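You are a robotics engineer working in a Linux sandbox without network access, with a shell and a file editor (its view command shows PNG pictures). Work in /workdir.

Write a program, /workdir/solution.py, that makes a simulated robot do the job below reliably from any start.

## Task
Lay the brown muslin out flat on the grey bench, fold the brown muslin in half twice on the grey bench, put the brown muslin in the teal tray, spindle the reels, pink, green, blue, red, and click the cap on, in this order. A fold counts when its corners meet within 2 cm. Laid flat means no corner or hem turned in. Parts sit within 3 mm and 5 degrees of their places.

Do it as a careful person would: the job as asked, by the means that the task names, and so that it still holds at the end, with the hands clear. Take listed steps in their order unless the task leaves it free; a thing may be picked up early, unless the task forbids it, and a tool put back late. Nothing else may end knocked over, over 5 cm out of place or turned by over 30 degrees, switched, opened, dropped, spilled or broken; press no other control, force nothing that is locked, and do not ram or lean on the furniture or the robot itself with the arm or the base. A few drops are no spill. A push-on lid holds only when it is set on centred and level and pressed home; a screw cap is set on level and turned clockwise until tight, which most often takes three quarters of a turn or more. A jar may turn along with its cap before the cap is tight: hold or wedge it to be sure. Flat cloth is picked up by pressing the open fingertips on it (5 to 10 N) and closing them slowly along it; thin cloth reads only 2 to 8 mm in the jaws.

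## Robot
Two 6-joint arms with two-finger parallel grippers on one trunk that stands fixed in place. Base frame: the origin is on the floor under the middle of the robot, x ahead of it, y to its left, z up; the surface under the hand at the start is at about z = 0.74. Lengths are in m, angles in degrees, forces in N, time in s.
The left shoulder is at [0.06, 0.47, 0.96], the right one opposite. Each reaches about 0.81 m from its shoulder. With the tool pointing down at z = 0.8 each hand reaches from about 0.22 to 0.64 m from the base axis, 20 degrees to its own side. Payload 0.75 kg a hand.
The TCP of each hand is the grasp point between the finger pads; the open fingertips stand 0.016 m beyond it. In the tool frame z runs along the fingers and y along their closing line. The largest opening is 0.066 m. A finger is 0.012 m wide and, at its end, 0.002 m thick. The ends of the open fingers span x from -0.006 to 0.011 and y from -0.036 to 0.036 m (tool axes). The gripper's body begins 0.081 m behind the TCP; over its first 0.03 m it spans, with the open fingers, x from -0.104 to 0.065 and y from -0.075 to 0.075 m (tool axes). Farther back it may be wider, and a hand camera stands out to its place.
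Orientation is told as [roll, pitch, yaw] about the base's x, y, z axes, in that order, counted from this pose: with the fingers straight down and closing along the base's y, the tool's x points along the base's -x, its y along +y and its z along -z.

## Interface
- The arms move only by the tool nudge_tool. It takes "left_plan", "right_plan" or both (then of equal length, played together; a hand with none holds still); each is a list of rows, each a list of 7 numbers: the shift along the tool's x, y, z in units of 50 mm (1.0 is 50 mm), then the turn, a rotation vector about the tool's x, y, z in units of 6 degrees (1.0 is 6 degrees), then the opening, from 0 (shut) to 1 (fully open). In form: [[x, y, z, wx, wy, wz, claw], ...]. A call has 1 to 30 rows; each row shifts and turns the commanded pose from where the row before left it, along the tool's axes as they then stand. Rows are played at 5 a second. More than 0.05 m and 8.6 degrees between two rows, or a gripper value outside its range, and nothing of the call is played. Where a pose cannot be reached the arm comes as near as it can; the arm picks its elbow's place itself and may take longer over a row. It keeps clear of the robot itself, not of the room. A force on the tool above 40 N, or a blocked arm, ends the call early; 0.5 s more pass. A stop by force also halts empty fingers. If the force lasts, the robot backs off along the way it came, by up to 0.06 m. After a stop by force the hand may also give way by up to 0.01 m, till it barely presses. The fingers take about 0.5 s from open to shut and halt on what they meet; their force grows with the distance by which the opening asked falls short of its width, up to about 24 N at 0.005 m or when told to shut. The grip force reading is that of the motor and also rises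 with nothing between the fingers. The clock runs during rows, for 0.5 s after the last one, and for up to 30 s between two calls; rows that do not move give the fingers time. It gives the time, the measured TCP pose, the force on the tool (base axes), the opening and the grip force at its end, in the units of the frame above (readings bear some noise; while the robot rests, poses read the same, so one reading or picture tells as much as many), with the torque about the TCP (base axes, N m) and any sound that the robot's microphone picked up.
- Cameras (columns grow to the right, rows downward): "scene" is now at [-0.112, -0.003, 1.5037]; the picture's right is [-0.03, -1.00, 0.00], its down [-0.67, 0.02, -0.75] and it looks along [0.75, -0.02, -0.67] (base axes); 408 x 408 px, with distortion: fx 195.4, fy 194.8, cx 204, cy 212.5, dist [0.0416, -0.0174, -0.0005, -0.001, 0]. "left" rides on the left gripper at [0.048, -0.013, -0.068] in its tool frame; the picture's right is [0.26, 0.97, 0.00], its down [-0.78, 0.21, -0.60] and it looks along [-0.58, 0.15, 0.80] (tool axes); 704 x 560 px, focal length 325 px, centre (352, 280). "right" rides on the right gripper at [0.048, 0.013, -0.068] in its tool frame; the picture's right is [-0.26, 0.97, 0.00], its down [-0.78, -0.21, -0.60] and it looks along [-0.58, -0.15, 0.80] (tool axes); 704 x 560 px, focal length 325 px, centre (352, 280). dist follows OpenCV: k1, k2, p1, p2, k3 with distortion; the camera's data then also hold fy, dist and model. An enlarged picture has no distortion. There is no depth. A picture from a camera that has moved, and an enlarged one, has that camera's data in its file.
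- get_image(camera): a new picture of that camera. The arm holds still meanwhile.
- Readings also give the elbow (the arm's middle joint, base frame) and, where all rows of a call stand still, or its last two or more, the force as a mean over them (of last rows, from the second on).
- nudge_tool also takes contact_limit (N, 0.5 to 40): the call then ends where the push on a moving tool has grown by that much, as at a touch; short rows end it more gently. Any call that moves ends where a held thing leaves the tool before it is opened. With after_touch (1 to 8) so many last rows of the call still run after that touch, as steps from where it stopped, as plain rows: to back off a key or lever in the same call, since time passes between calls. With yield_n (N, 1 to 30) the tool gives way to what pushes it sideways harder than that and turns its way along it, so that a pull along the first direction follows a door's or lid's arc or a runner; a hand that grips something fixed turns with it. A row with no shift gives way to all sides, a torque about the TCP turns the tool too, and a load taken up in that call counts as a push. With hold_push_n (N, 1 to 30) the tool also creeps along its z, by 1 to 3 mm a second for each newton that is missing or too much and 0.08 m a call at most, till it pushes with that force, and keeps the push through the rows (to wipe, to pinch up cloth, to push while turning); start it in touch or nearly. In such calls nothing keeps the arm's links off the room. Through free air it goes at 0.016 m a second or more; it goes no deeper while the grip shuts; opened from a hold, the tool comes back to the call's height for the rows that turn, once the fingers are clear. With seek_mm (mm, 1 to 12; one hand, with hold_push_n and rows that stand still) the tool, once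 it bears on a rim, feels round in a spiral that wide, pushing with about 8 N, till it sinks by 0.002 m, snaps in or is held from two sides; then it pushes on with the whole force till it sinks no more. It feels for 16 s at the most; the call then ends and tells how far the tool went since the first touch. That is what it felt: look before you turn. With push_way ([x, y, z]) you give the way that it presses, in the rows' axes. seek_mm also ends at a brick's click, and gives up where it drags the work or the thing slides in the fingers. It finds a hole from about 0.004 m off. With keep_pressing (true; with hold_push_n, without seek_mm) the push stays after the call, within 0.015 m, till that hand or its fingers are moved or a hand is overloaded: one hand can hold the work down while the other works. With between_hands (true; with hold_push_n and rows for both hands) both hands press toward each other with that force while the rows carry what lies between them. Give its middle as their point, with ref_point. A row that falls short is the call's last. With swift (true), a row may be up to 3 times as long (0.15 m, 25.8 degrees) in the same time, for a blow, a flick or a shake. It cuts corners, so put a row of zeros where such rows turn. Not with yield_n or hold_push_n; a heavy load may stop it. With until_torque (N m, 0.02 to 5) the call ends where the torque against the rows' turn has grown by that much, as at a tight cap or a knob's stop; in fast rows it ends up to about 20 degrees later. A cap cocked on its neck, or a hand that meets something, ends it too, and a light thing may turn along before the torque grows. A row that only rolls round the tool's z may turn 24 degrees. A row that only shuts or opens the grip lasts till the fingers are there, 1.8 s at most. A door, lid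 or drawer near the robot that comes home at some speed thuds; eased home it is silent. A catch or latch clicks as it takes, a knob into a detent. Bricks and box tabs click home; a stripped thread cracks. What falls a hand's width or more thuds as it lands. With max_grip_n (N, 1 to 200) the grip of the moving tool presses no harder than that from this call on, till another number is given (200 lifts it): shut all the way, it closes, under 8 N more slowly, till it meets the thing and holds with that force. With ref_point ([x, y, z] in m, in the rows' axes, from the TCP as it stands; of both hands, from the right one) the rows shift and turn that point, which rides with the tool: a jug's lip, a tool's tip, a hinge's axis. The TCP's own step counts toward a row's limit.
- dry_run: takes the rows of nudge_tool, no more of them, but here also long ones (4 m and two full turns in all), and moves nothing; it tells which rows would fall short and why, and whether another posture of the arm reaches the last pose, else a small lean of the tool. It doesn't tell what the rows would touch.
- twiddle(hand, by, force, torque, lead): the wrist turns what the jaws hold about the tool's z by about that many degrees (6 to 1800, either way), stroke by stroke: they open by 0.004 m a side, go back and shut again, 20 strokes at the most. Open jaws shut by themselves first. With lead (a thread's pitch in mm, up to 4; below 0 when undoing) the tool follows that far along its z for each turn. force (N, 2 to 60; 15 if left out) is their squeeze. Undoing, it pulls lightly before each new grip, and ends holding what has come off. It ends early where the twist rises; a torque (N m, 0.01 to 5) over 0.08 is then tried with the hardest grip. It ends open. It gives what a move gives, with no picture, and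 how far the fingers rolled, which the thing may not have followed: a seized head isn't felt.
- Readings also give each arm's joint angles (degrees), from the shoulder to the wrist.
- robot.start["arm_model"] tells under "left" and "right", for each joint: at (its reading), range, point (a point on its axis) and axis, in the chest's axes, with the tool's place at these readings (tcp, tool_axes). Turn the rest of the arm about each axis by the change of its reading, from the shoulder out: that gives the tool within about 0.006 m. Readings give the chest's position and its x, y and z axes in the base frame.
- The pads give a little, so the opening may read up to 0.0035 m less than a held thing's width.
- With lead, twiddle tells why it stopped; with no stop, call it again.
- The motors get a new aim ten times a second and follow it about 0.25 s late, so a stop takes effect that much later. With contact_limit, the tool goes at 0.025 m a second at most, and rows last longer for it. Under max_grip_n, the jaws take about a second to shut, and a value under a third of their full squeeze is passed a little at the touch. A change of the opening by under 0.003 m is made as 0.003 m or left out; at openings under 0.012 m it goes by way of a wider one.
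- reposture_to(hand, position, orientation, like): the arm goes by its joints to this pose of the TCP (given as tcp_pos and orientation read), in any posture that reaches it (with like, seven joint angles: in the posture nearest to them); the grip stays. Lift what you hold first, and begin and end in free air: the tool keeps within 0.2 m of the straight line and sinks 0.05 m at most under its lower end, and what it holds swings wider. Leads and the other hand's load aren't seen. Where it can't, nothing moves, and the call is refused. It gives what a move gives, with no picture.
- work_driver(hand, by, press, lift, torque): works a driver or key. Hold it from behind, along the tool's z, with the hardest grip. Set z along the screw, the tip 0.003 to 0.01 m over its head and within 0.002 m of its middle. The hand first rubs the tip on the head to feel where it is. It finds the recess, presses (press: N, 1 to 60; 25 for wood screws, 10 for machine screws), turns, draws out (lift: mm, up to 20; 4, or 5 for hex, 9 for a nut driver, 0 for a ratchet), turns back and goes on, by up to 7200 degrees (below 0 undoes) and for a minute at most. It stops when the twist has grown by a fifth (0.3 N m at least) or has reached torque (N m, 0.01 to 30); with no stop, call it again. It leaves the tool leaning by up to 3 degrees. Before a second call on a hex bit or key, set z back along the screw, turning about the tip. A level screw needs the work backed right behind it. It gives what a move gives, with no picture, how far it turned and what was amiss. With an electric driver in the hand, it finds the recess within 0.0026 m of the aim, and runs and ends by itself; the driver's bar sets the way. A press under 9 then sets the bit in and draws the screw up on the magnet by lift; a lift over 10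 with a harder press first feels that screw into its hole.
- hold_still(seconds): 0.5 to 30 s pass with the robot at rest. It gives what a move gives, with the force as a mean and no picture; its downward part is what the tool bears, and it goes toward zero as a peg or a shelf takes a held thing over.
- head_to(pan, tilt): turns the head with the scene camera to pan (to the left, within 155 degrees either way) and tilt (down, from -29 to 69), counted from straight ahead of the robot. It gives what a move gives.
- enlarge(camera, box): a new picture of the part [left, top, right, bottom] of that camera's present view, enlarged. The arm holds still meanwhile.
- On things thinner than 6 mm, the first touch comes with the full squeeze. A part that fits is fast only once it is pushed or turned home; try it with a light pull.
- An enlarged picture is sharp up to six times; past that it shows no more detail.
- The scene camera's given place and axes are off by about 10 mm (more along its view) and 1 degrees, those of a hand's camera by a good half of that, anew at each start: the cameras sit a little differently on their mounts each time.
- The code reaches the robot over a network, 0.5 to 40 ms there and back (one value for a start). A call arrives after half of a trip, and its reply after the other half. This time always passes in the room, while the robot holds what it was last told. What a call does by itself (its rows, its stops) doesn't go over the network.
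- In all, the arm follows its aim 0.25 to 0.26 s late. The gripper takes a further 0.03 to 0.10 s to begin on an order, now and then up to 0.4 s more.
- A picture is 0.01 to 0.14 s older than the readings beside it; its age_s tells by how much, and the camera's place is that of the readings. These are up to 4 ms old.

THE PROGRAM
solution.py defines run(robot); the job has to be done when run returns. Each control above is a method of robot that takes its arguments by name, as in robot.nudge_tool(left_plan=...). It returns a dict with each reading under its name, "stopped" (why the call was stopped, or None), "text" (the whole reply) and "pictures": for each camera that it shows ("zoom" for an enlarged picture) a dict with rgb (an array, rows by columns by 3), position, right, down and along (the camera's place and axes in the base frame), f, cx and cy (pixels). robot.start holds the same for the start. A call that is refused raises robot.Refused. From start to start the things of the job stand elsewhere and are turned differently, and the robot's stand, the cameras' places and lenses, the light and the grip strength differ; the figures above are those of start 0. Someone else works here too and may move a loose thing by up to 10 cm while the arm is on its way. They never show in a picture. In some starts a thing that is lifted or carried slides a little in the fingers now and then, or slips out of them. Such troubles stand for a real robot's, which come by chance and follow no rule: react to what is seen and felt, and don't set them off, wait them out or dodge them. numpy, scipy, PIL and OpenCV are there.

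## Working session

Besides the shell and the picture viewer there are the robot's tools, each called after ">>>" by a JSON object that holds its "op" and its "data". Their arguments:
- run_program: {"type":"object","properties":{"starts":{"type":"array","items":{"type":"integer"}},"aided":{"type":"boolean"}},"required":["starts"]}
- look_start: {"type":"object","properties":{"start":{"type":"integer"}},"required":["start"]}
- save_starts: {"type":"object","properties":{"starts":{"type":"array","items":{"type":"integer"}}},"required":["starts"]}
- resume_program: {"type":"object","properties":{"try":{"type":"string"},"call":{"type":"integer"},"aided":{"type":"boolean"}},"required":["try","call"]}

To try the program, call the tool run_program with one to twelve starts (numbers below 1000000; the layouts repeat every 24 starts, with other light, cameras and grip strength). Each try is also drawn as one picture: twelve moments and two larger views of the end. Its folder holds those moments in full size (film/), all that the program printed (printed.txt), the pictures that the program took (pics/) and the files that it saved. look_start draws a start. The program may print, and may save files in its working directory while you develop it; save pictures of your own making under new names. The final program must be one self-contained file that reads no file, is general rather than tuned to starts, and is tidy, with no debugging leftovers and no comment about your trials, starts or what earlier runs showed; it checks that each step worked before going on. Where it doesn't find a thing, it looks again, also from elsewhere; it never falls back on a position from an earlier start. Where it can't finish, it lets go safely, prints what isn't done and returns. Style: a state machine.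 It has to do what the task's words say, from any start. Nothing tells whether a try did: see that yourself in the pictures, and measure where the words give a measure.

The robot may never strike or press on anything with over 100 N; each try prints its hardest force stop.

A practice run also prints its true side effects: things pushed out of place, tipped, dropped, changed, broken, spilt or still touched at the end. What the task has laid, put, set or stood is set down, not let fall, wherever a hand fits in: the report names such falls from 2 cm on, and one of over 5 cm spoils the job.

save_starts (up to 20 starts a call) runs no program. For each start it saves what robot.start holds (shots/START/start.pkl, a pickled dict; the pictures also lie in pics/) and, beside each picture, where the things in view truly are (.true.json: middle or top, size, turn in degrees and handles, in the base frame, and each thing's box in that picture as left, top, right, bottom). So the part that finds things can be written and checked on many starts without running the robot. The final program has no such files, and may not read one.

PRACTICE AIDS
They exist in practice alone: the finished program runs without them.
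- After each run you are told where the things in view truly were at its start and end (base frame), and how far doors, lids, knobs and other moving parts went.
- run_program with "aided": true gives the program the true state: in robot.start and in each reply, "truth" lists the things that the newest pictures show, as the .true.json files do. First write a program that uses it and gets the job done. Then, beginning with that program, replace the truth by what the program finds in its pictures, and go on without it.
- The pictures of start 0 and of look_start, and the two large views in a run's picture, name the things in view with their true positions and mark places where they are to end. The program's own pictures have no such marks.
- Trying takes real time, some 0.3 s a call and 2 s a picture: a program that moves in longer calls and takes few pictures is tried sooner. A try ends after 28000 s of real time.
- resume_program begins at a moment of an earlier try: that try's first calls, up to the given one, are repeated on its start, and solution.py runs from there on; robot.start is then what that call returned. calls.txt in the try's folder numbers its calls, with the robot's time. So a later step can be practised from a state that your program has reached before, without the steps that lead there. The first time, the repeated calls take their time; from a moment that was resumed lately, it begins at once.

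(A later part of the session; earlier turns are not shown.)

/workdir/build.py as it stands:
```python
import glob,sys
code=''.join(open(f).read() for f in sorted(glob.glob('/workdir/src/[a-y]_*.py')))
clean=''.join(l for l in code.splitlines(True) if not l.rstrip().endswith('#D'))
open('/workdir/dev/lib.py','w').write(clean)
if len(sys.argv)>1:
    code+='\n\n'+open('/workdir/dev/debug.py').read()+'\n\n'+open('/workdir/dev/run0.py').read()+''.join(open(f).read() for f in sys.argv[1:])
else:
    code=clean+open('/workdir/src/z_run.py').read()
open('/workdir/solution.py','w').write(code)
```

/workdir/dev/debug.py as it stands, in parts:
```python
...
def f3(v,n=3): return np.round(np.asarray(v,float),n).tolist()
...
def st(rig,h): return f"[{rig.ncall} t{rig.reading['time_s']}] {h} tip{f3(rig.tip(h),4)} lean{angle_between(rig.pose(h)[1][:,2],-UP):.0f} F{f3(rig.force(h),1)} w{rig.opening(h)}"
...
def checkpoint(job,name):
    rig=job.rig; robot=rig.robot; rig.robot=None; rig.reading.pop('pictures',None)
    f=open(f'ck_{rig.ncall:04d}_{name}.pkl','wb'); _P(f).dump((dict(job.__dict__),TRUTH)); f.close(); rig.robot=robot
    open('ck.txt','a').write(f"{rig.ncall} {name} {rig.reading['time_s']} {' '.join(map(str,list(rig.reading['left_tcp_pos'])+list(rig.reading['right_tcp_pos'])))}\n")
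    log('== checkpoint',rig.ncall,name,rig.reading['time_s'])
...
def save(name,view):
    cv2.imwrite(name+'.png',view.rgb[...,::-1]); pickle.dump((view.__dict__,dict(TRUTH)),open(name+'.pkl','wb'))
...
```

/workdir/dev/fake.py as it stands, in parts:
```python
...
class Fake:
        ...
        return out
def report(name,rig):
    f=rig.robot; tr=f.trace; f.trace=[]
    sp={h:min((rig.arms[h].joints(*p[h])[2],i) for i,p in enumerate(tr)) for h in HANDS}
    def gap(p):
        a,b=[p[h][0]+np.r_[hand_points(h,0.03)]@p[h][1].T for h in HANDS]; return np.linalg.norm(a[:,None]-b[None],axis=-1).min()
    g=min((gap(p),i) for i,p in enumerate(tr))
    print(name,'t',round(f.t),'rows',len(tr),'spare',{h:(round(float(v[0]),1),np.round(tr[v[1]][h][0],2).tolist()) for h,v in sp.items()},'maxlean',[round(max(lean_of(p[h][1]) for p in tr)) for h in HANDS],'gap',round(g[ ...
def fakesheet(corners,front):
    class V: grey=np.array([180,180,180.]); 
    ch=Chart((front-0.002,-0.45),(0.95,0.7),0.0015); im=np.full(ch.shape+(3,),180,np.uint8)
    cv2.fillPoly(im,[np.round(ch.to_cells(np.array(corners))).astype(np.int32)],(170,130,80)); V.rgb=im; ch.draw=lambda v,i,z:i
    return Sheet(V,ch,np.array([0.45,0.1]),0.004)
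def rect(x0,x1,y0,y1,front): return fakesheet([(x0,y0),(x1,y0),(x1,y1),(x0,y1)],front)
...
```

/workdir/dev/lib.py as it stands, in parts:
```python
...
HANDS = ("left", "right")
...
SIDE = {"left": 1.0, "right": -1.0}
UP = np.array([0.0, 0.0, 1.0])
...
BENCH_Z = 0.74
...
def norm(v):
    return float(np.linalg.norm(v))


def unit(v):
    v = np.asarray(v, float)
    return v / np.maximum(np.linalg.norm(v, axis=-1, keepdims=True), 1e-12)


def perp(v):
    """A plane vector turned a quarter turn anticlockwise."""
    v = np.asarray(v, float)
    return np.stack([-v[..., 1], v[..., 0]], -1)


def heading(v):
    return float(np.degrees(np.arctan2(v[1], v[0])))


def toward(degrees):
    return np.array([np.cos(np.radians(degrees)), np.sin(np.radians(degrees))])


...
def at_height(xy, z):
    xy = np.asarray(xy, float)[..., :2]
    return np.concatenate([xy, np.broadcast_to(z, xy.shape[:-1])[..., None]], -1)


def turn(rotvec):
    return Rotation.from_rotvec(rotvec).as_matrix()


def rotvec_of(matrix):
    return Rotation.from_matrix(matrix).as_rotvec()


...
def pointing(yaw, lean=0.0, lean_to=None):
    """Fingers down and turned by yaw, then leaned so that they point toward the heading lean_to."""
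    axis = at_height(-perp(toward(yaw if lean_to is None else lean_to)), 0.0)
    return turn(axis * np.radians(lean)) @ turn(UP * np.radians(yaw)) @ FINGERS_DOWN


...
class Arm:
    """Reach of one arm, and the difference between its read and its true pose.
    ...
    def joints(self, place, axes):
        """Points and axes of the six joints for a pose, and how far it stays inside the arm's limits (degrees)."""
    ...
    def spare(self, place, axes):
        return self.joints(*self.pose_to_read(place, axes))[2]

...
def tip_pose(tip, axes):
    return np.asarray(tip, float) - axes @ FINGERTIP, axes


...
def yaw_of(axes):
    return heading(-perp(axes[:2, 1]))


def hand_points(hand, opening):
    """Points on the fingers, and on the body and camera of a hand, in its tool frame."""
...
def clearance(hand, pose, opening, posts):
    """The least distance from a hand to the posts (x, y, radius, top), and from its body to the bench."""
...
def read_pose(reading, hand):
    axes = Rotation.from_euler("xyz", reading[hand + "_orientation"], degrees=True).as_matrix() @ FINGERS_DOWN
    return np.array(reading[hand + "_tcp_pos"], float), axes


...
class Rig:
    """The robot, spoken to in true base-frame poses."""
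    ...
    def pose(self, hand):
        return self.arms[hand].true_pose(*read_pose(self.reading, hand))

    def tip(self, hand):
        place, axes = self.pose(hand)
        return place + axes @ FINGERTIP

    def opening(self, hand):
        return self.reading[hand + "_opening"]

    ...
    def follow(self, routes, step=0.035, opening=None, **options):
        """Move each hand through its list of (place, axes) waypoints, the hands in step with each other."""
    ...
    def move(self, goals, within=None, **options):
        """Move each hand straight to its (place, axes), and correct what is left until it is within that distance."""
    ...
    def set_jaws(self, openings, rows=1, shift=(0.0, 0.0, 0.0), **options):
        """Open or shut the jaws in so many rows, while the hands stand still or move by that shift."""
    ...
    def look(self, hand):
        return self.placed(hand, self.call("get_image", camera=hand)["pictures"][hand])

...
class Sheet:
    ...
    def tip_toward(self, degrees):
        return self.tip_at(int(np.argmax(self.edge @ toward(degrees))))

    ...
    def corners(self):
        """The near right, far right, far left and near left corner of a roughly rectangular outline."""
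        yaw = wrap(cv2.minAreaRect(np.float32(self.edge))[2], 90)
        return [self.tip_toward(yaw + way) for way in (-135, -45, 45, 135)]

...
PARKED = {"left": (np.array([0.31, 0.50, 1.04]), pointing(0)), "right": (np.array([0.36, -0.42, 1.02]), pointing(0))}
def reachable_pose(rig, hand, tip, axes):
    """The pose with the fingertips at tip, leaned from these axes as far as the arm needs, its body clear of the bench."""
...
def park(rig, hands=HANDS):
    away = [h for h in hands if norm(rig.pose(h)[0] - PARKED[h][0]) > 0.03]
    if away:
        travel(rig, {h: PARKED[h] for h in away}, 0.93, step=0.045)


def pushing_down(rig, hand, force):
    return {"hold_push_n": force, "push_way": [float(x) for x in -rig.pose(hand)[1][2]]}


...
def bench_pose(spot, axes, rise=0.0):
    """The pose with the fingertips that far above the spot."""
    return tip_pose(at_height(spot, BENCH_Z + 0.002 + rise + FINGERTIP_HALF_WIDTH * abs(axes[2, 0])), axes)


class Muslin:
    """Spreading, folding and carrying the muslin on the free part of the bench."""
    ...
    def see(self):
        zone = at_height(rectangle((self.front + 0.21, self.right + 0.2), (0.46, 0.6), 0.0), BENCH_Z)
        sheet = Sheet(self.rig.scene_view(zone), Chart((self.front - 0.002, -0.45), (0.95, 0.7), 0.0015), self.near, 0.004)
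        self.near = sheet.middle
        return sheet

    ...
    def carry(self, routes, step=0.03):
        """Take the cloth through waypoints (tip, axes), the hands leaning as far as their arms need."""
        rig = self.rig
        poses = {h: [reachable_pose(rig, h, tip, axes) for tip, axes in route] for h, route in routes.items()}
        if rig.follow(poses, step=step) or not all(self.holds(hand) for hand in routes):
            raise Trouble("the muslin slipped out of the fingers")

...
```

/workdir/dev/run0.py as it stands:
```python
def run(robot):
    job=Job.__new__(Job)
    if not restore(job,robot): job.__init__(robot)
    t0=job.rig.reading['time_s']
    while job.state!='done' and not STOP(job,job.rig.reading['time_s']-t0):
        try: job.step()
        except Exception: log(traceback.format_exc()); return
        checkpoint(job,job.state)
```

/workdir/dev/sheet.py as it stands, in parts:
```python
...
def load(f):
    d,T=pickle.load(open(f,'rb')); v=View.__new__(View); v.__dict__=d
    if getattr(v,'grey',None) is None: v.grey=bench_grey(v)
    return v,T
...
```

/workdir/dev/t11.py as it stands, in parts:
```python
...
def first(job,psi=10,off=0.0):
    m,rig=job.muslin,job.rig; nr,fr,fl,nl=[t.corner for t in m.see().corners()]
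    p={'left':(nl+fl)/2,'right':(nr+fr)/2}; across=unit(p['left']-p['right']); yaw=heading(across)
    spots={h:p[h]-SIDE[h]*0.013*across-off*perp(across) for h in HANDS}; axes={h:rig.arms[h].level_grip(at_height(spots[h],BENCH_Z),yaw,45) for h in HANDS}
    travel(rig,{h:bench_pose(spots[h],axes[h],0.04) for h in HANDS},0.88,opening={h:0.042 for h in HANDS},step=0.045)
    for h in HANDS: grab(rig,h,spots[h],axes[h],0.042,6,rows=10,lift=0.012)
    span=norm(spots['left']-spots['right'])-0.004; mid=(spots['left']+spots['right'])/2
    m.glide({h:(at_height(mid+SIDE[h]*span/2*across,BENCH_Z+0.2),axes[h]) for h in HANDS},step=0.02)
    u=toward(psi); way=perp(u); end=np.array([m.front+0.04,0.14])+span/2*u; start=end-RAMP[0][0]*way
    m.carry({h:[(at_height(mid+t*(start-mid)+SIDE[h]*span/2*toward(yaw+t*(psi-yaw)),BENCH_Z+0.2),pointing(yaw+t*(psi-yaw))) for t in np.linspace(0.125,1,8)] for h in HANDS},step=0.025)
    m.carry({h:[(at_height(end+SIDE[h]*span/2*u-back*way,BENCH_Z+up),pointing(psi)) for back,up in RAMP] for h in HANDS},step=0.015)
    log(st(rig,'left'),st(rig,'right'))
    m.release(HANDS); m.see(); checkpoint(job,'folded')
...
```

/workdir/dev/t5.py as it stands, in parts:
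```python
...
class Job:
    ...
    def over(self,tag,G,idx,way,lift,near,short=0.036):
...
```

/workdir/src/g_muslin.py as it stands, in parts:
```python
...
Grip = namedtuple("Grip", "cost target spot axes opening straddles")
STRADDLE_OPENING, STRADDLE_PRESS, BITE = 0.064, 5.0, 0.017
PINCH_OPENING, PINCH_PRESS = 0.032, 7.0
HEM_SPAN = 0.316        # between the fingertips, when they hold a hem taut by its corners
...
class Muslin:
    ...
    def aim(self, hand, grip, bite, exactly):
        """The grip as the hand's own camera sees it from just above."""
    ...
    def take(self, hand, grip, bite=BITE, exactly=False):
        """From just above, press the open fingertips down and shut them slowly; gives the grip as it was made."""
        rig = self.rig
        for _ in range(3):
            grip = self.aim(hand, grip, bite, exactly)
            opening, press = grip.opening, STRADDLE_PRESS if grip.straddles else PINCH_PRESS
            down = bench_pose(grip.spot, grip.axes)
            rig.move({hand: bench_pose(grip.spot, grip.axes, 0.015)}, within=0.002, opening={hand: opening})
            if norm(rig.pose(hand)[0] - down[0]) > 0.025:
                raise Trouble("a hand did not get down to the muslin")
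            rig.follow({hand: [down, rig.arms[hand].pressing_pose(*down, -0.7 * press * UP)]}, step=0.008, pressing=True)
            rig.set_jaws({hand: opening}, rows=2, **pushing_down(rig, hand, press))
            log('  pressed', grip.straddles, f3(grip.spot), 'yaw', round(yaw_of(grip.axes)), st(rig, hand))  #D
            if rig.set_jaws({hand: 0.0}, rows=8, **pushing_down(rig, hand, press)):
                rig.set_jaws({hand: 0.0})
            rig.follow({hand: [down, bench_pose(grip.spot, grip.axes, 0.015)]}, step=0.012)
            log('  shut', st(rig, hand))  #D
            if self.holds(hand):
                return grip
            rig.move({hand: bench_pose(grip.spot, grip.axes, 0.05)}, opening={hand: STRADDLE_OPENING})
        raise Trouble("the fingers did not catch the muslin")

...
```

View /workdir/view/a.png

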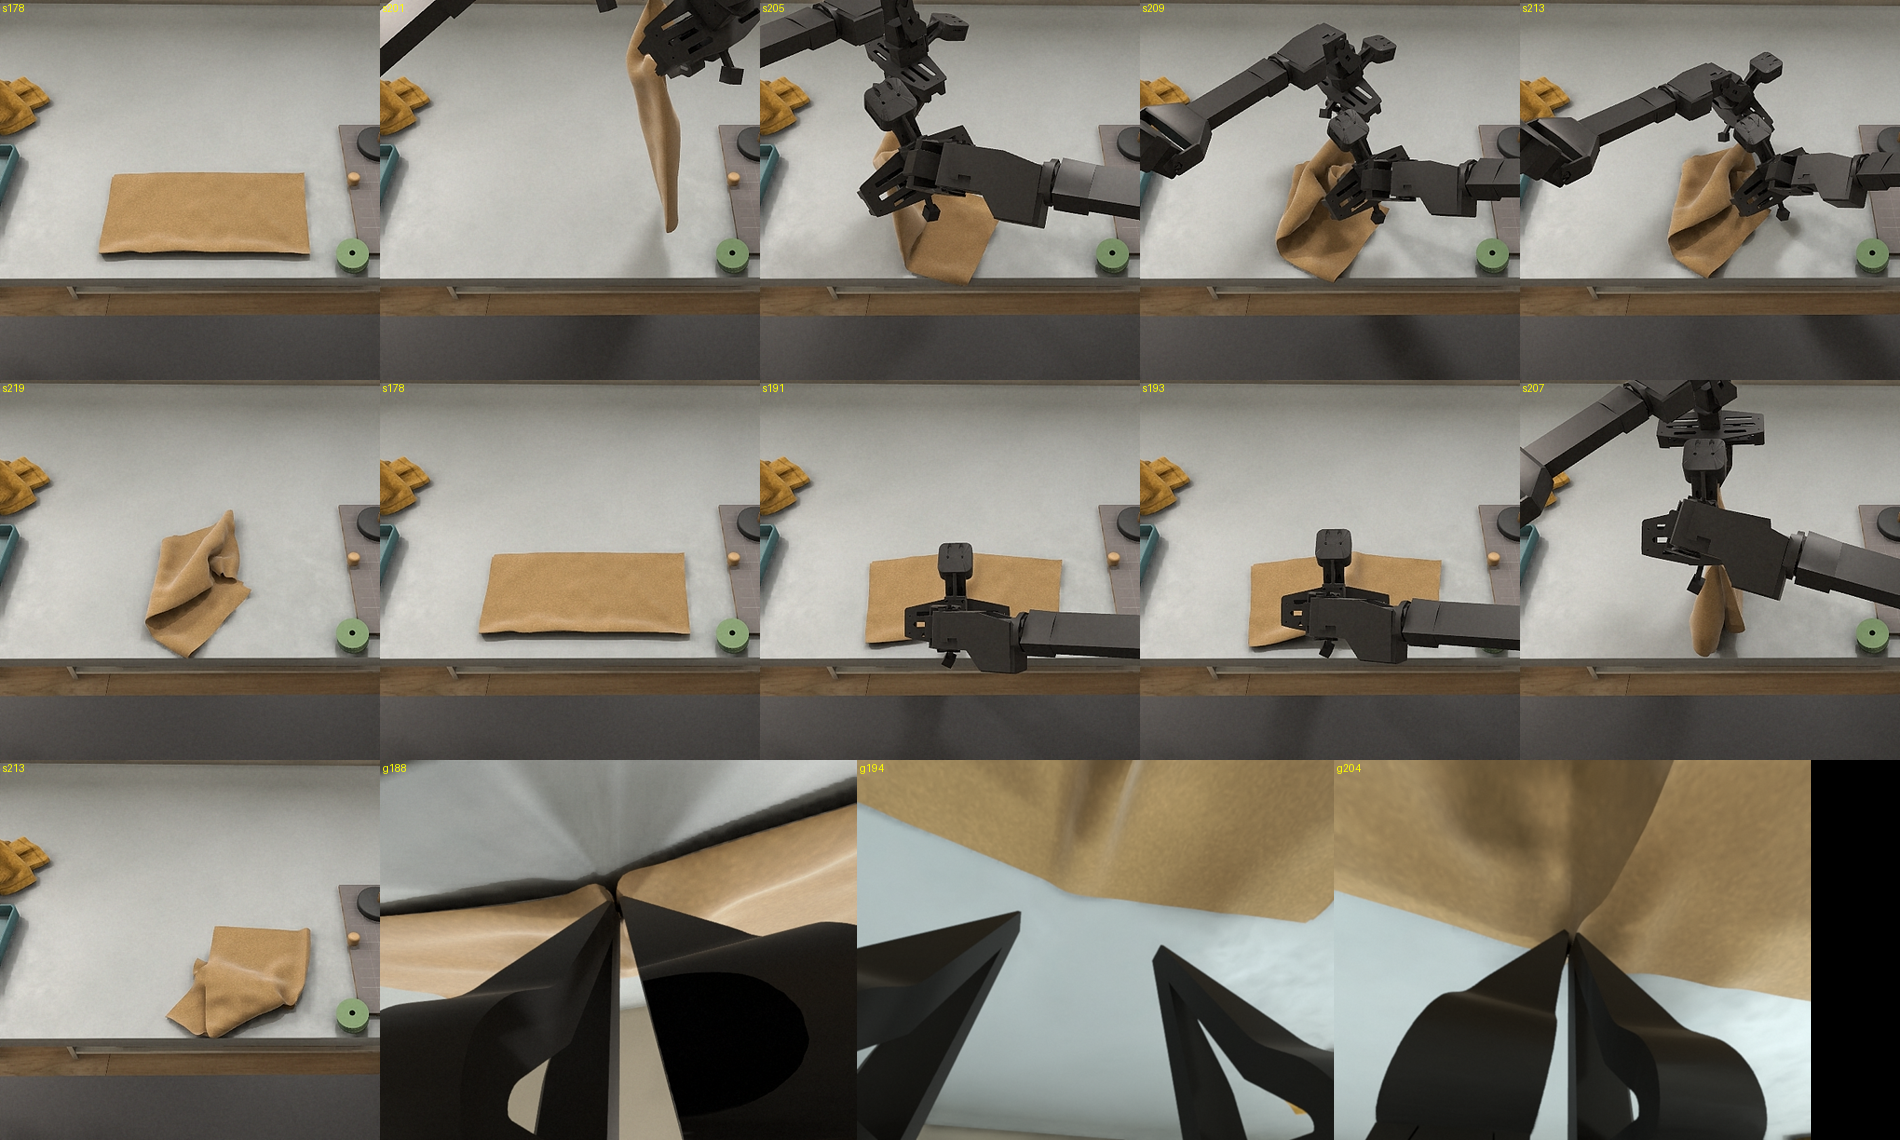

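```bash
cd /workdir; export OMP_NUM_THREADS=1; python - <<'EOF'
import sys; sys.path.insert(0,'/workdir/dev')
from fake import *
s=pickle.load(open('/workdir/shots/14/start.pkl','rb'))
m=s['arm_model']['right']; print(m['at'],m['range']); print(np.round(m['point'],3)); print(np.round(m['axis'],2))
a=Arm('right',s); print(a.upper,a.fore,a.hand,a.upper_limit)
for x,y in ((0.33,-0.03),(0.33,0.03),(0.37,0.0),(0.37,0.05)):
  for yaw in (20,30,45):
    print((x,y),yaw,[ (l,round(a.spare(*tip_pose([x,y,0.745],pointing(yaw,l))))) for l in (20,30,35,40,45,50)])
# residual turn of the corner for final poses
R0=pointing(45,35); ideal=turn(np.array([0,np.pi,0]))@R0
for x,y in ((0.47,-0.03),(0.47,0.03),(0.44,0.03)):
  best=[]
  for yaw in range(-180,180,10):
    for lean in range(0,70,5):
      for to in range(0,360,15):
        R=pointing(yaw,lean,to); p=tip_pose([x,y,0.775],R)
        r=np.degrees(norm(rotvec_of(R.T@ideal)))
        if r<125 and a.joints(*p)[2]>2 and clearance('right',p,0.0,())>0.005: best.append((round(r),yaw,lean,to))
  print((x,y),sorted(best)[:6])
EOF
```

```text
[21.99, -6.65, 0.0, 93.24, 0.03, 94.14, 21.83] [[-175.0, 175.0], [-104.0, 70.0], [0.0, 0.0], [2.0, 178.0], [-175.0, 175.0], [-105.0, 126.0], [-175.0, 175.0]]
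[[ 0.06  -0.47  -0.048]
 [ 0.06  -0.47   0.   ]
 [ 0.06  -0.47   0.   ]
 [ 0.083 -0.461  0.305]
 [ 0.268 -0.386  0.317]
 [ 0.36  -0.349  0.323]
 [ 0.359 -0.349  0.218]]
[[ 0.    0.    1.  ]
 [-0.37  0.93  0.  ]
 [ 0.    0.    0.  ]
 [-0.37  0.93  0.  ]
 [ 0.93  0.37  0.06]
 [-0.37  0.93  0.  ]
 [-0.01 -0.   -1.  ]]
0.3058718359051712 0.30003828089095563 0.19971527232537825 81.21856082705915
(0.33, -0.03) 20 [(20, 9), (30, 9), (35, 9), (40, 9), (45, 9), (50, 4)]
(0.33, -0.03) 30 [(20, 9), (30, 9), (35, 9), (40, 9), (45, -3), (50, -13)]
(0.33, -0.03) 45 [(20, 9), (30, 3), (35, 0), (40, -19), (45, -38), (50, -46)]
(0.33, 0.03) 20 [(20, 9), (30, 9), (35, 9), (40, 9), (45, 9), (50, 9)]
(0.33, 0.03) 30 [(20, 9), (30, 9), (35, 9), (40, 9), (45, 9), (50, 3)]
(0.33, 0.03) 45 [(20, 9), (30, 9), (35, 6), (40, 4), (45, -10), (50, -28)]
(0.37, 0.0) 20 [(20, 9), (30, 9), (35, 9), (40, 9), (45, 9), (50, 9)]
(0.37, 0.0) 30 [(20, 9), (30, 9), (35, 9), (40, 9), (45, 7), (50, -7)]
(0.37, 0.0) 45 [(20, 9), (30, 8), (35, 2), (40, 0), (45, -27), (50, -43)]
(0.37, 0.05) 20 [(20, 9), (30, 9), (35, 9), (40, 9), (45, 9), (50, 9)]
(0.37, 0.05) 30 [(20, 9), (30, 9), (35, 9), (40, 9), (45, 9), (50, 9)]
(0.37, 0.05) 45 [(20, 9), (30, 9), (35, 9), (40, 4), (45, 3), (50, -22)]
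(0.47, -0.03) [(98, -80, 50, 105), (99, -70, 50, 105), (101, -70, 45, 120), (101, -60, 45, 120), (101, -50, 45, 120), (102, -100, 50, 90)]
(0.47, 0.03) [(98, -80, 50, 105), (99, -70, 50, 105), (102, -100, 50, 90), (103, -90, 50, 90), (103, -80, 45, 105), (103, -70, 45, 105)]
(0.44, 0.03) [(98, -80, 50, 105), (99, -70, 50, 105), (102, -100, 50, 90), (103, -90, 50, 90), (103, -80, 45, 105), (103, -70, 45, 105)]
```

```bash
cd /workdir; cat > dev/t14.py <<'EOF'
exec(open('/workdir/dev/t11.py').read())
def looks(job):
    rig=job.rig; sh=job.muslin.see(); [save(f'o{rig.ncall:03d}{h}', rig.look(h)) for h in HANDS]; return sh
def near_grips(job,bite=0.022,lean=42,skew=30):
    m,rig=job.muslin,job.rig; nr,fr,fl,nl=[t.corner for t in m.see().corners()]
    psi=heading(fr+fl-nr-nl); c={'left':nl,'right':nr}
    spots={h:c[h]+bite*toward(psi-SIDE[h]*42) for h in HANDS}; axes={h:pointing(psi-SIDE[h]*skew,lean) for h in HANDS}
    rig.follow({h:[reachable_pose(rig,h,at_height(spots[h]+(0,SIDE[h]*0.04),0.88),pointing(-SIDE[h]*skew,25)),bench_pose(spots[h],axes[h],0.04)] for h in HANDS},opening={h:0.064 for h in HANDS},step=0.045)
    for h in HANDS: grab(rig,h,spots[h],axes[h],0.064,5,rows=8,lift=0.012)
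    return norm(spots['left']-spots['right'])-0.004,norm(nl-nr)
def lower_end(job,sh,width):
    T=tcorners(job.rig); T=T[np.argsort(T[:,2])[:2]]; log('lower',f3(T)); return T.mean(0)[:2]
def drape(job,low=0.018):
    m,rig=job.muslin,job.rig; span,width=near_grips(job); y=m.right+0.14; axes={h:pointing(-SIDE[h]*25,38) for h in HANDS}
    at=lambda h,d,up:(np.array([m.front+d,y+SIDE[h]*span/2,BENCH_Z+up]),axes[h])
    m.carry({h:[at(h,0.06,0.1),at(h,0.1,0.25),at(h,0.1,0.37),at(h,0.03,0.375)] for h in HANDS},step=0.03); m.see()
    m.carry({h:[at(h,0.05,0.335),at(h,0.1,0.305),at(h,0.19,0.235),at(h,0.26,0.18),at(h,0.29,0.17)] for h in HANDS},step=0.02)
    sh=looks(job); r,l=sh.tip_toward(-135).corner,sh.tip_toward(135).corner; across=unit(l-r); way=-perp(across)
    c=(r+l)/2+0.017*way; goal={h:c+SIDE[h]*span/2*across for h in HANDS}; here={h:rig.tip(h)[:2] for h in HANDS}; axes={h:pointing(heading(way)-SIDE[h]*30,42) for h in HANDS}
    route=lambda pts:{h:[(at_height(here[h]+t*(goal[h]-here[h]),BENCH_Z+up),axes[h]) for t,up in pts] for h in HANDS}
    m.carry(route(((0.2,0.15),(0.45,0.11),(0.7,0.065))),step=0.018); looks(job)
    m.carry(route(((0.9,0.032),(1,low))),step=0.015)
    log(f3(goal['left']),f3(goal['right']),st(rig,'left'),st(rig,'right')); looks(job)
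    rig.set_jaws({h:0.04 for h in HANDS},rows=2)
    rig.follow({h:[(rig.pose(h)[0]-0.03*rig.pose(h)[1][:,2]+0.02*UP,rig.pose(h)[1]),PARKED[h]] for h in HANDS},step=0.035); m.see(); checkpoint(job,'twice')
def roll(job,spring=0.02,low=0.032):
    m,rig=job.muslin,job.rig; span,width=near_grips(job); y=m.right+0.14; span-=0.006
    mid={h:pointing(SIDE[h]*20,40,-SIDE[h]*70) for h in HANDS}; over={h:pointing(SIDE[h]*70,47,-SIDE[h]*110) for h in HANDS}
    at=lambda h,d,up,axes:(np.array([m.front+d,y+SIDE[h]*span/2,BENCH_Z+up]),axes[h])
    m.carry({h:[at(h,0.04,0.1,{h:pointing(-SIDE[h]*25,38) for h in HANDS}),at(h,0.0,0.18,mid),at(h,0.0,0.2,over)] for h in HANDS},step=0.02)
    sh=looks(job); c=lower_end(job,sh,width); goal={'right':c+(-spring,0.018),'left':c+(-spring,0.018+span)}
    m.carry({h:[(at_height(rig.tip(h)[:2]+t*(goal[h]-rig.tip(h)[:2]),BENCH_Z+up),over[h]) for t,up in ((0.25,0.15),(0.5,0.1),(0.75,0.058),(0.9,0.04),(1,low))] for h in HANDS},step=0.018)
    log(f3(goal['left']),f3(goal['right']),st(rig,'left'),st(rig,'right')); looks(job)
    rig.set_jaws({h:0.04 for h in HANDS},rows=2)
    rig.follow({h:[(rig.pose(h)[0]-0.03*rig.pose(h)[1][:,2]+0.02*UP,rig.pose(h)[1]),(rig.pose(h)[0]+0.12*UP+[0,SIDE[h]*0.1,0],pointing(SIDE[h]*30))] for h in HANDS},step=0.025); park(rig); m.see(); checkpoint(job,'twice')
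EXPERIMENTS=[lambda job:(first(job),drape(job)),roll]
EOF
cat > /tmp/fk.py <<'EOF'
import sys; sys.path.insert(0,'/workdir/dev')
from fake import *
log=lambda *a:None; st=lambda *a:''; f3=lambda *a:''; save=checkpoint=lambda *a:None
def grab(rig,hand,spot,axes,*a,**k): rig.move({hand:bench_pose(spot,axes)}); rig.set_jaws({hand:0.0})
for f in ('t11','t14'): exec(open(f'/workdir/dev/{f}.py').read().split('\n',1)[1])
class J: pass
for front,right in ((0.28,-0.1),(0.23,-0.05)):
    job=J(); rig=job.rig=Rig(Fake(14)); rig.move(PARKED); rig.robot.trace=[]; rig.look=lambda h:None; rig.ncall=0
    m=job.muslin=Muslin(rig,front,right,[]); x,y=m.place
    u=toward(10); a=np.array([front+0.04,0.145])-0.013*u
    m.see=lambda:fakesheet([a,a-0.174*perp(u),a-0.174*perp(u)+0.352*u,a+0.352*u],front)
    tcorners=lambda rig:np.array([[front+0.21,right+0.05,0.74]]*2)
    for f in (drape,roll):
        try: f(job)
        except Trouble as e: print(e); rig.move(PARKED)
        report(f.__name__,rig)
EOF
export OMP_NUM_THREADS=1; python build.py dev/t14.py; python /tmp/fk.py; rm -f dev/exp/*
```

```text
the left hand cannot reach [0.35 0.13 0.77]
drape t 25 rows 83 spare {'left': (-7.8, [0.32, 0.13, 0.76]), 'right': (-5.3, [0.35, -0.02, 0.76])} maxlean [42, 42] gap 0.002 20
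roll t 24 rows 93 spare {'left': (-7.8, [0.32, 0.13, 0.76]), 'right': (-5.3, [0.35, -0.02, 0.76])} maxlean [47, 47] gap 0.001 26
the right hand cannot reach [ 0.3  -0.01  0.76]
drape t 25 rows 84 spare {'left': (-2.3, [0.27, 0.13, 0.76]), 'right': (-5.4, [0.3, -0.02, 0.76])} maxlean [42, 42] gap 0.002 20
roll t 24 rows 93 spare {'left': (-2.3, [0.27, 0.13, 0.76]), 'right': (-5.4, [0.3, -0.02, 0.76])} maxlean [47, 47] gap 0.001 25
```

```bash
cd /workdir; python - <<'EOF'
s=open('dev/fake.py').read()
s=s.replace("a,b=[p[h][0]+np.r_[hand_points(h,0.03)]@p[h][1].T for h in HANDS]","a,b=[p[h][0]+slim(h)@p[h][1].T for h in HANDS]")
s=s.replace("def report(","def slim(h):\n    q=np.r_[hand_points(h,0.03)]; q=q[~(((q[:,0]<-0.045)|(q[:,0]>0.04))&(np.abs(q[:,1])>0.036))]; q[np.abs(q[:,1])>0.07,1]*=1.2; return q\ndef report(")
open('dev/fake.py','w').write(s)
s=open('dev/t14.py').read()
s=s.replace("bite=0.022,lean=42,skew=30","bite=0.022,lean=37,skew=30").replace("axes={h:pointing(psi-SIDE[h]*skew,lean) for h in HANDS}","axes={h:pointing(psi/3-SIDE[h]*skew,lean) for h in HANDS}")
s=s.replace("pointing(heading(way)-SIDE[h]*30,42)","pointing(heading(way)/2-SIDE[h]*27,37)")
open('dev/t14.py','w').write(s)
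EOF
export OMP_NUM_THREADS=1; python build.py dev/t14.py; python /tmp/fk.py; rm -f dev/exp/*
```

```text
drape t 28 rows 92 spare {'left': (-9.8, [0.32, 0.13, 0.76]), 'right': (9.0, [0.36, -0.4, 1.01])} maxlean [38, 38] gap 0.001 62
roll t 23 rows 91 spare {'left': (-9.8, [0.32, 0.13, 0.76]), 'right': (9.0, [0.36, -0.4, 1.01])} maxlean [47, 47] gap 0.001 26
drape t 28 rows 93 spare {'left': (-5.9, [0.27, 0.13, 0.76]), 'right': (8.9, [0.35, -0.35, 0.98])} maxlean [38, 38] gap 0.001 63
roll t 23 rows 92 spare {'left': (-5.9, [0.27, 0.13, 0.76]), 'right': (9.0, [0.36, -0.4, 1.01])} maxlean [47, 47] gap 0.0 27
```

```bash
cd /workdir; export OMP_NUM_THREADS=1; python - <<'EOF'
import sys; sys.path.insert(0,'/workdir/dev')
from fake import *
from scipy.spatial import cKDTree
s=pickle.load(open('/workdir/shots/14/start.pkl','rb'))
A={h:Arm(h,s) for h in HANDS}; S={h:slim(h) for h in HANDS}
for psi,c in ((0,(0.33,0.04)),(0,(0.37,0.04)),(0,(0.32,0.09)),(10,(0.335,0.055)),(25,(0.35,0.03)),(25,(0.30,0.08)),(45,(0.37,0.02)),(45,(0.32,0.07))):
  opt={}
  for h in HANDS:
    tip=at_height(np.array(c)+SIDE[h]*0.071*perp(toward(psi)),0.745); opt[h]=[]
    for d in (-15,0,15):
      for l in range(20,50,5):
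        p=tip_pose(tip,pointing(psi-SIDE[h]*45+d,l)); sp=A[h].joints(*p)[2]
        if sp>2: opt[h].append((psi-SIDE[h]*45+d,l,round(sp),p[0]+S[h]@p[1].T))
  r=[(round(cKDTree(a[3]).query(b[3])[0].min(),3),a[:3],b[:3]) for a in opt['left'] for b in opt['right']]
  print(psi,c,[(float(g),a,b) for g,a,b in sorted(r)[::-1][:3]])
EOF
```

```text
0 (0.33, 0.04) [(0.033, (-30.0, 30, 5), (60.0, 25, 7)), (0.033, (-30.0, 25, 6), (60.0, 25, 7)), (0.032, (-30.0, 20, 9), (60.0, 25, 7))]
0 (0.37, 0.04) [(0.042, (-30.0, 30, 3), (60.0, 30, 2)), (0.042, (-30.0, 25, 7), (60.0, 30, 2)), (0.041, (-30.0, 35, 3), (60.0, 30, 2))]
0 (0.32, 0.09) [(0.037, (-30.0, 20, 5), (60.0, 30, 4)), (0.036, (-30.0, 20, 5), (45.0, 40, 4)), (0.032, (-30.0, 20, 5), (60.0, 25, 9))]
10 (0.335, 0.055) [(0.042, (-20.0, 30, 9), (70.0, 30, 5)), (0.042, (-20.0, 25, 9), (70.0, 30, 5)), (0.041, (-20.0, 35, 9), (70.0, 30, 5))]
25 (0.35, 0.03) [(0.084, (-20.0, 40, 7), (85.0, 45, 8)), (0.079, (-20.0, 35, 9), (85.0, 45, 8)), (0.075, (-20.0, 30, 9), (85.0, 45, 8))]
25 (0.3, 0.08) [(0.067, (-20.0, 35, 7), (85.0, 40, 9)), (0.062, (-5.0, 45, 9), (85.0, 40, 9)), (0.062, (-20.0, 30, 9), (85.0, 40, 9))]
45 (0.37, 0.02) [(0.098, (-15.0, 45, 9), (105.0, 45, 9)), (0.089, (0.0, 45, 9), (105.0, 45, 9)), (0.089, (-15.0, 45, 9), (90.0, 45, 9))]
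45 (0.32, 0.07) [(0.098, (-15.0, 45, 5), (105.0, 45, 9)), (0.089, (0.0, 45, 9), (105.0, 45, 9)), (0.089, (-15.0, 45, 5), (90.0, 45, 9))]
```

```bash
cd /workdir; python - <<'EOF'
s=open('dev/t11.py').read()
s=s.replace("end=np.array([m.front+0.04,0.14])+span/2*u","end=np.array([m.front+0.047,m.right+0.215])+span/2*u")
open('dev/t11.py','w').write(s)
s=open('dev/t14.py').read()
s=s.replace("bite=0.022,lean=37,skew=30","bite=0.022").replace("axes={h:pointing(psi/3-SIDE[h]*skew,lean) for h in HANDS}","axes=pair(psi)")
s=s.replace("pointing(-SIDE[h]*skew,25)","pointing(yaw_of(axes[h]),20)")
s=s.replace("def near_grips","def pair(psi,less=0): return {'left':pointing(psi-42,35-less),'right':pointing(psi+55,38-less)}\ndef near_grips")
s=s.replace("y=m.right+0.14; axes={h:pointing(-SIDE[h]*25,38) for h in HANDS}\n    at=lambda h,d,up:(np.array([m.front+d,y+SIDE[h]*span/2,BENCH_Z+up]),axes[h])",
 "u=toward(20); axes=pair(20,5)\n    at=lambda h,d,up:(at_height((m.front+0.01,m.right+0.1)+d*u+SIDE[h]*span/2*perp(u),BENCH_Z+up),axes[h])")
s=s.replace("sh.tip_toward(-135).corner,sh.tip_toward(135).corner","sh.tip_toward(-115).corner,sh.tip_toward(155).corner")
s=s.replace("axes={h:pointing(heading(way)/2-SIDE[h]*27,37) for h in HANDS}","axes=pair(heading(way))")
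s=s.replace("at(h,0.04,0.1,{h:pointing(-SIDE[h]*25,38) for h in HANDS}),at(h,0.0,0.18,mid),at(h,0.0,0.2,over)","at(h,0.05,0.1,pair(10,8)),at(h,0.02,0.15,{'left':pointing(-10,25,-60),'right':pointing(45,25,80)}),at(h,0.0,0.18,mid),at(h,0.0,0.2,over)")
s=s.replace("mid={h:pointing(SIDE[h]*20,40,-SIDE[h]*70) for h in HANDS}","mid={'left':pointing(45,35,-90),'right':pointing(10,40,90)}")
s=s.replace("first(job),drape","first(job,22),drape")
open('dev/t14.py','w').write(s)
s=open('/tmp/fk.py').read()
s=s.replace("u=toward(10); a=np.array([front+0.04,0.145])-0.013*u","m.see=lambda:rect(x,x+0.352,y-0.02,y+0.332,front); first(job,22); report('first',rig); u=toward(22); a=np.array([front+0.047,right+0.22])-0.013*u")
open('/tmp/fk.py','w').write(s)
EOF
export OMP_NUM_THREADS=1; python build.py dev/t14.py; python /tmp/fk.py; rm -f dev/exp/*
```

```text
first t 29 rows 99 spare {'left': (0.9, [0.63, 0.24, 0.93]), 'right': (2.5, [0.49, -0.05, 0.76])} maxlean [57, 20] gap 0.093 59
drape t 25 rows 99 spare {'left': (4.9, [0.31, 0.36, 0.96]), 'right': (2.6, [0.55, 0.02, 0.91])} maxlean [35, 49] gap 0.042 41
roll t 27 rows 106 spare {'left': (6.3, [0.32, 0.36, 0.98]), 'right': (6.7, [0.36, -0.03, 0.8])} maxlean [47, 47] gap 0.039 35
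first t 29 rows 97 spare {'left': (2.0, [0.59, 0.19, 0.95]), 'right': (1.3, [0.28, 0.16, 0.93])} maxlean [36, 27] gap 0.101 53
drape t 25 rows 99 spare {'left': (0.8, [0.28, 0.16, 0.76]), 'right': (2.1, [0.53, 0.08, 0.92])} maxlean [35, 47] gap 0.041 41
roll t 27 rows 106 spare {'left': (0.8, [0.28, 0.16, 0.76]), 'right': (3.0, [0.32, 0.02, 0.78])} maxlean [47, 47] gap 0.038 35
```

>>> {"op": "resume_program", "data": {"try": "014_start14", "call": 136, "aided": true}}

```text
start 14: the program ran to its end; ended at 293 s after 45 calls; force stops 0; side effects: ck tray was pushed out of place; ck muslin is still touched; picture: runs/045_start14/film.png
truly, at the start (base frame, m): brown muslin middle [0.536, 0.073, 0.763], its own corners [[0.502, 0.062, 0.741], [0.557, -0.037, 0.756], [0.5, 0.121, 0.789], [0.489, 0.205, 0.746]], 18% lying open; grey bench top [0.68, 0.035, 0.74], turned -90.0 degrees; tray top [0.434, 0.324, 0.745], turned -90.0 degrees; pink lace reel middle [0.422, -0.282, 0.76], turned -176.0 degrees; green lace reel middle [0.311, -0.159, 0.756], turned -144.0 degrees; blue lace reel middle [0.392, -0.385, 0.756], turned -86.0 degrees; red lace reel middle [0.314, -0.298, 0.758], turned -81.0 degrees; wooden end cap middle [0.47, -0.183, 0.757], turned -60.0 degrees; small project board middle [0.47, -0.27, 0.744], turned -90.0 degrees; reel spindle middle [0.56, -0.245, 0.805], turned -90.0 degrees; teal tray middle [0.434, 0.324, 0.755], turned -90.0 degrees
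truly, at the end (base frame, m): brown muslin middle [0.295, 0.071, 0.942], its own corners [[0.268, 0.047, 0.966], [0.262, 0.071, 0.976], [0.29, 0.112, 0.756], [0.291, 0.117, 0.758]], 7% lying open; grey bench top [0.68, 0.035, 0.74], turned -90.0 degrees; tray top [0.418, 0.573, 0.745], turned -89.0 degrees; pink lace reel middle [0.422, -0.282, 0.76], turned -176.0 degrees; green lace reel middle [0.311, -0.159, 0.756], turned -144.0 degrees; blue lace reel middle [0.392, -0.385, 0.756], turned -86.0 degrees; red lace reel middle [0.314, -0.298, 0.758], turned -81.0 degrees; wooden end cap middle [0.47, -0.183, 0.757], turned -60.0 degrees
```

```bash
cd /workdir; cat runs/045_start14/log.txt | grep -v '^      \['; ./m 4 450 runs/045_start14/s[12][0-9]*.png
```

```text
restore /workdir/runs/015_start14/ck_0136_end.pkl 0.0002
experiment 0
s137 share 0.98 (0.297,-0.090 a84 c2.0 b4.3) (0.646,-0.088 a95 c0.6 b0.8) (0.633,0.266 a91 c0.6 b2.0) (0.294,0.252 a85 c2.5 b3.9)
     true [[0.302, -0.092, 0.741], [0.651, -0.092, 0.741], [0.637, 0.265, 0.741], [0.292, 0.254, 0.752]] open 0.96 top 0.752
 grab [0.464, 0.246] 0.042 6 
 grab [0.471, -0.076] 0.042 6 
[159 t260.9] left tip[0.6291, 0.2313, 0.7569] lean7 F[2.5, -1.9, 0.9] w0.0021 [159 t260.9] right tip[0.3315, 0.1171, 0.7583] lean15 F[0.4, 1.3, 1.0] w0.002
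s163 share 0.51 (0.372,-0.037 a97 c4.6 b5.3) (0.700,0.090 a101 c5.2 b6.9) (0.658,0.236 a99 c3.6 b0.7) (0.310,0.123 a93 c0.3 b2.2)
     true [[0.362, -0.025, 0.745], [0.377, -0.037, 0.744], [0.703, 0.101, 0.741], [0.698, 0.085, 0.741]] open 0.51 top 0.763
== checkpoint 163 folded 267.6
s164 share 0.51 (0.372,-0.037 a97 c4.7 b5.8) (0.700,0.089 a101 c5.2 b6.4) (0.658,0.236 a96 c3.7 b1.3) (0.309,0.123 a92 c0.3 b2.3)
     true [[0.362, -0.025, 0.745], [0.377, -0.037, 0.744], [0.703, 0.101, 0.741], [0.698, 0.085, 0.741]] open 0.51 top 0.763
 grab [0.33, 0.115] 0.064 5 
 grab [0.382, -0.017] 0.064 5 
Traceback (most recent call last):
  File "<string>", line 9, in run
  File "solution.py", line 1634, in <lambda>
    EXPERIMENTS=[lambda job:(first(job,22),drape(job)),roll]
                                           ~~~~~^^^^^
  File "solution.py", line 1614, in drape
    m.carry({h:[at(h,0.06,0.1),at(h,0.1,0.25),at(h,0.1,0.37),at(h,0.03,0.375)] for h in HANDS},step=0.03); m.see()
    ~~~~~~~^^^^^^^^^^^^^^^^^^^^^^^^^^^^^^^^^^^^^^^^^^^^^^^^^^^^^^^^^^^^^^^^^^^^^^^^^^^^^^^^^^^^^^^^^^^^^^
  File "solution.py", line 1213, in carry
    raise Trouble("the muslin slipped out of the fingers")
<run_path>.Trouble: the muslin slipped out of the fingers

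== checkpoint 181 spread 292.9
```

View /workdir/view/a.png

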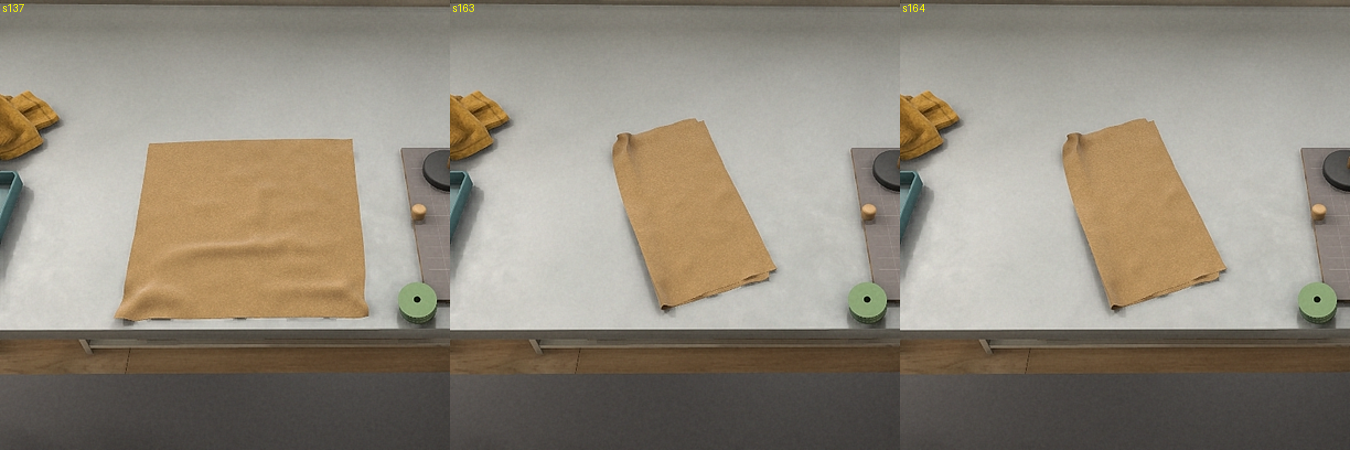

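```bash
cd /workdir; cat runs/045_start14/log.txt | sed -n 15,30p; ./m 3 450 runs/045_start14/g1[6-9]*.png runs/045_start14/film/11*
```

```text
     true [[0.362, -0.025, 0.745], [0.377, -0.037, 0.744], [0.703, 0.101, 0.741], [0.698, 0.085, 0.741]] open 0.51 top 0.763
== checkpoint 163 folded 267.6
s164 share 0.51 (0.372,-0.037 a97 c4.7 b5.8) (0.700,0.089 a101 c5.2 b6.4) (0.658,0.236 a96 c3.7 b1.3) (0.309,0.123 a92 c0.3 b2.3)
     true [[0.362, -0.025, 0.745], [0.377, -0.037, 0.744], [0.703, 0.101, 0.741], [0.698, 0.085, 0.741]] open 0.51 top 0.763
 grab [0.33, 0.115] 0.064 5 
      [171 t277.0] left tip[0.3288, 0.1158, 0.7452] lean35 F[-2.9, 4.2, 6.8] w0.0643 
      [172 t281.3] left tip[0.3317, 0.1164, 0.745] lean35 F[-7.7, 9.2, 15.8] w0.0021 
      [173 t282.5] left tip[0.3312, 0.1164, 0.7488] lean34 F[1.1, -0.6, -3.3] w0.0021
 grab [0.382, -0.017] 0.064 5 
      [177 t285.7] right tip[0.3805, -0.0185, 0.7453] lean37 F[-0.1, 1.2, 7.6] w0.0637 
      [178 t288.0] right tip[0.3878, -0.0214, 0.7452] lean38 F[-0.4, -2.8, 9.3] w0.0 
      [179 t289.1] right tip[0.3804, -0.0196, 0.7455] lean37 F[1.9, 2.2, -4.7] w0.0
Traceback (most recent call last):
  File "<string>", line 9, in run
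  File "solution.py", line 1634, in <lambda>
    EXPERIMENTS=[lambda job:(first(job,22),drape(job)),roll]
```

View /workdir/view/a.png

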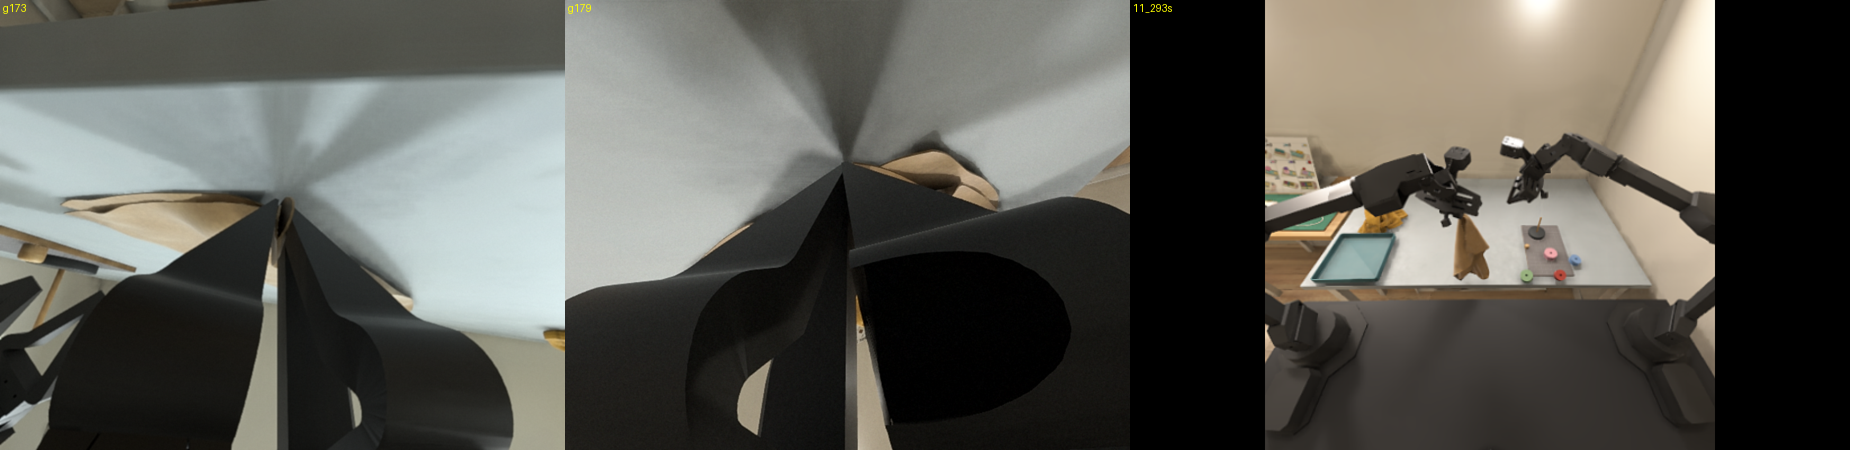

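```bash
cd /workdir; python - <<'EOF'
s=open('src/g_muslin.py').read()
s=s.replace("""            if rig.set_jaws({hand: 0.0}, rows=8, **pushing_down(rig, hand, press)):
                rig.set_jaws({hand: 0.0})
""","""            for _ in range(4):
                if not rig.set_jaws({hand: 0.0}, rows=1 + int(rig.jaws[hand] / 0.007), **pushing_down(rig, hand, press)):
                    break
                rig.jaws[hand], rig.aim[hand] = rig.opening(hand), read_pose(rig.reading, hand)
""")
s=s.replace("PINCH_OPENING, PINCH_PRESS = 0.032, 7.0","PINCH_OPENING, PINCH_PRESS = 0.042, 6.0")
s=s.replace("            log('  shut', st(rig, hand))  #D\n","            log('  shut', st(rig, hand)); save(f'g{rig.ncall:03d}', rig.look(hand))  #D\n")
open('src/g_muslin.py','w').write(s)
s=open('dev/t14.py').read()
s=s.replace("bench_pose(spots[h],axes[h],0.04)] for h in HANDS}","bench_pose(spots[h],axes[h],0.05)] for h in HANDS}")
s=s.replace("    for h in HANDS: grab(rig,h,spots[h],axes[h],0.064,5,rows=8,lift=0.012)\n","    for h in HANDS[::-1]: spots[h]=m.take(h,Grip(0,c[h],spots[h],axes[h],0.064,True),bite,True).spot\n")
s=s.replace("EXPERIMENTS=[lambda job:(first(job,22),drape(job)),roll]","EXPERIMENTS=[drape,roll]")
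open('dev/t14.py','w').write(s)
EOF
python build.py dev/t14.py; rm -f dev/exp/*
```

```text
(no output)
```

>>> {"op": "resume_program", "data": {"try": "045_start14", "call": 163, "aided": true}}

```text
start 14: the program ran to its end; ended at 272 s after 3 calls; force stops 0; side effects: ck tray was pushed out of place; picture: runs/046_start14/film.png
truly, at the start (base frame, m): brown muslin middle [0.536, 0.073, 0.763], its own corners [[0.502, 0.062, 0.741], [0.557, -0.037, 0.756], [0.5, 0.121, 0.789], [0.489, 0.205, 0.746]], 18% lying open; grey bench top [0.68, 0.035, 0.74], turned -90.0 degrees; tray top [0.434, 0.324, 0.745], turned -90.0 degrees; pink lace reel middle [0.422, -0.282, 0.76], turned -176.0 degrees; green lace reel middle [0.311, -0.159, 0.756], turned -144.0 degrees; blue lace reel middle [0.392, -0.385, 0.756], turned -86.0 degrees; red lace reel middle [0.314, -0.298, 0.758], turned -81.0 degrees; wooden end cap middle [0.47, -0.183, 0.757], turned -60.0 degrees; small project board middle [0.47, -0.27, 0.744], turned -90.0 degrees; reel spindle middle [0.56, -0.245, 0.805], turned -90.0 degrees; teal tray middle [0.434, 0.324, 0.755], turned -90.0 degrees
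truly, at the end (base frame, m): brown muslin middle [0.504, 0.107, 0.742], its own corners [[0.361, -0.026, 0.745], [0.375, -0.038, 0.744], [0.702, 0.1, 0.741], [0.697, 0.084, 0.741]], 51% lying open; grey bench top [0.68, 0.035, 0.74], turned -90.0 degrees; tray top [0.418, 0.573, 0.745], turned -89.0 degrees; pink lace reel middle [0.422, -0.282, 0.76], turned -176.0 degrees; green lace reel middle [0.311, -0.159, 0.756], turned -144.0 degrees; blue lace reel middle [0.392, -0.385, 0.756], turned -86.0 degrees; red lace reel middle [0.314, -0.298, 0.758], turned -81.0 degrees; wooden end cap middle [0.47, -0.183, 0.757], turned -60.0 degrees; small project board middle [0.47, -0.27, 0.744], turned -90.0 degrees; reel spindle middle [0.56, -0.245, 0.805], turned -90.0 degrees
```

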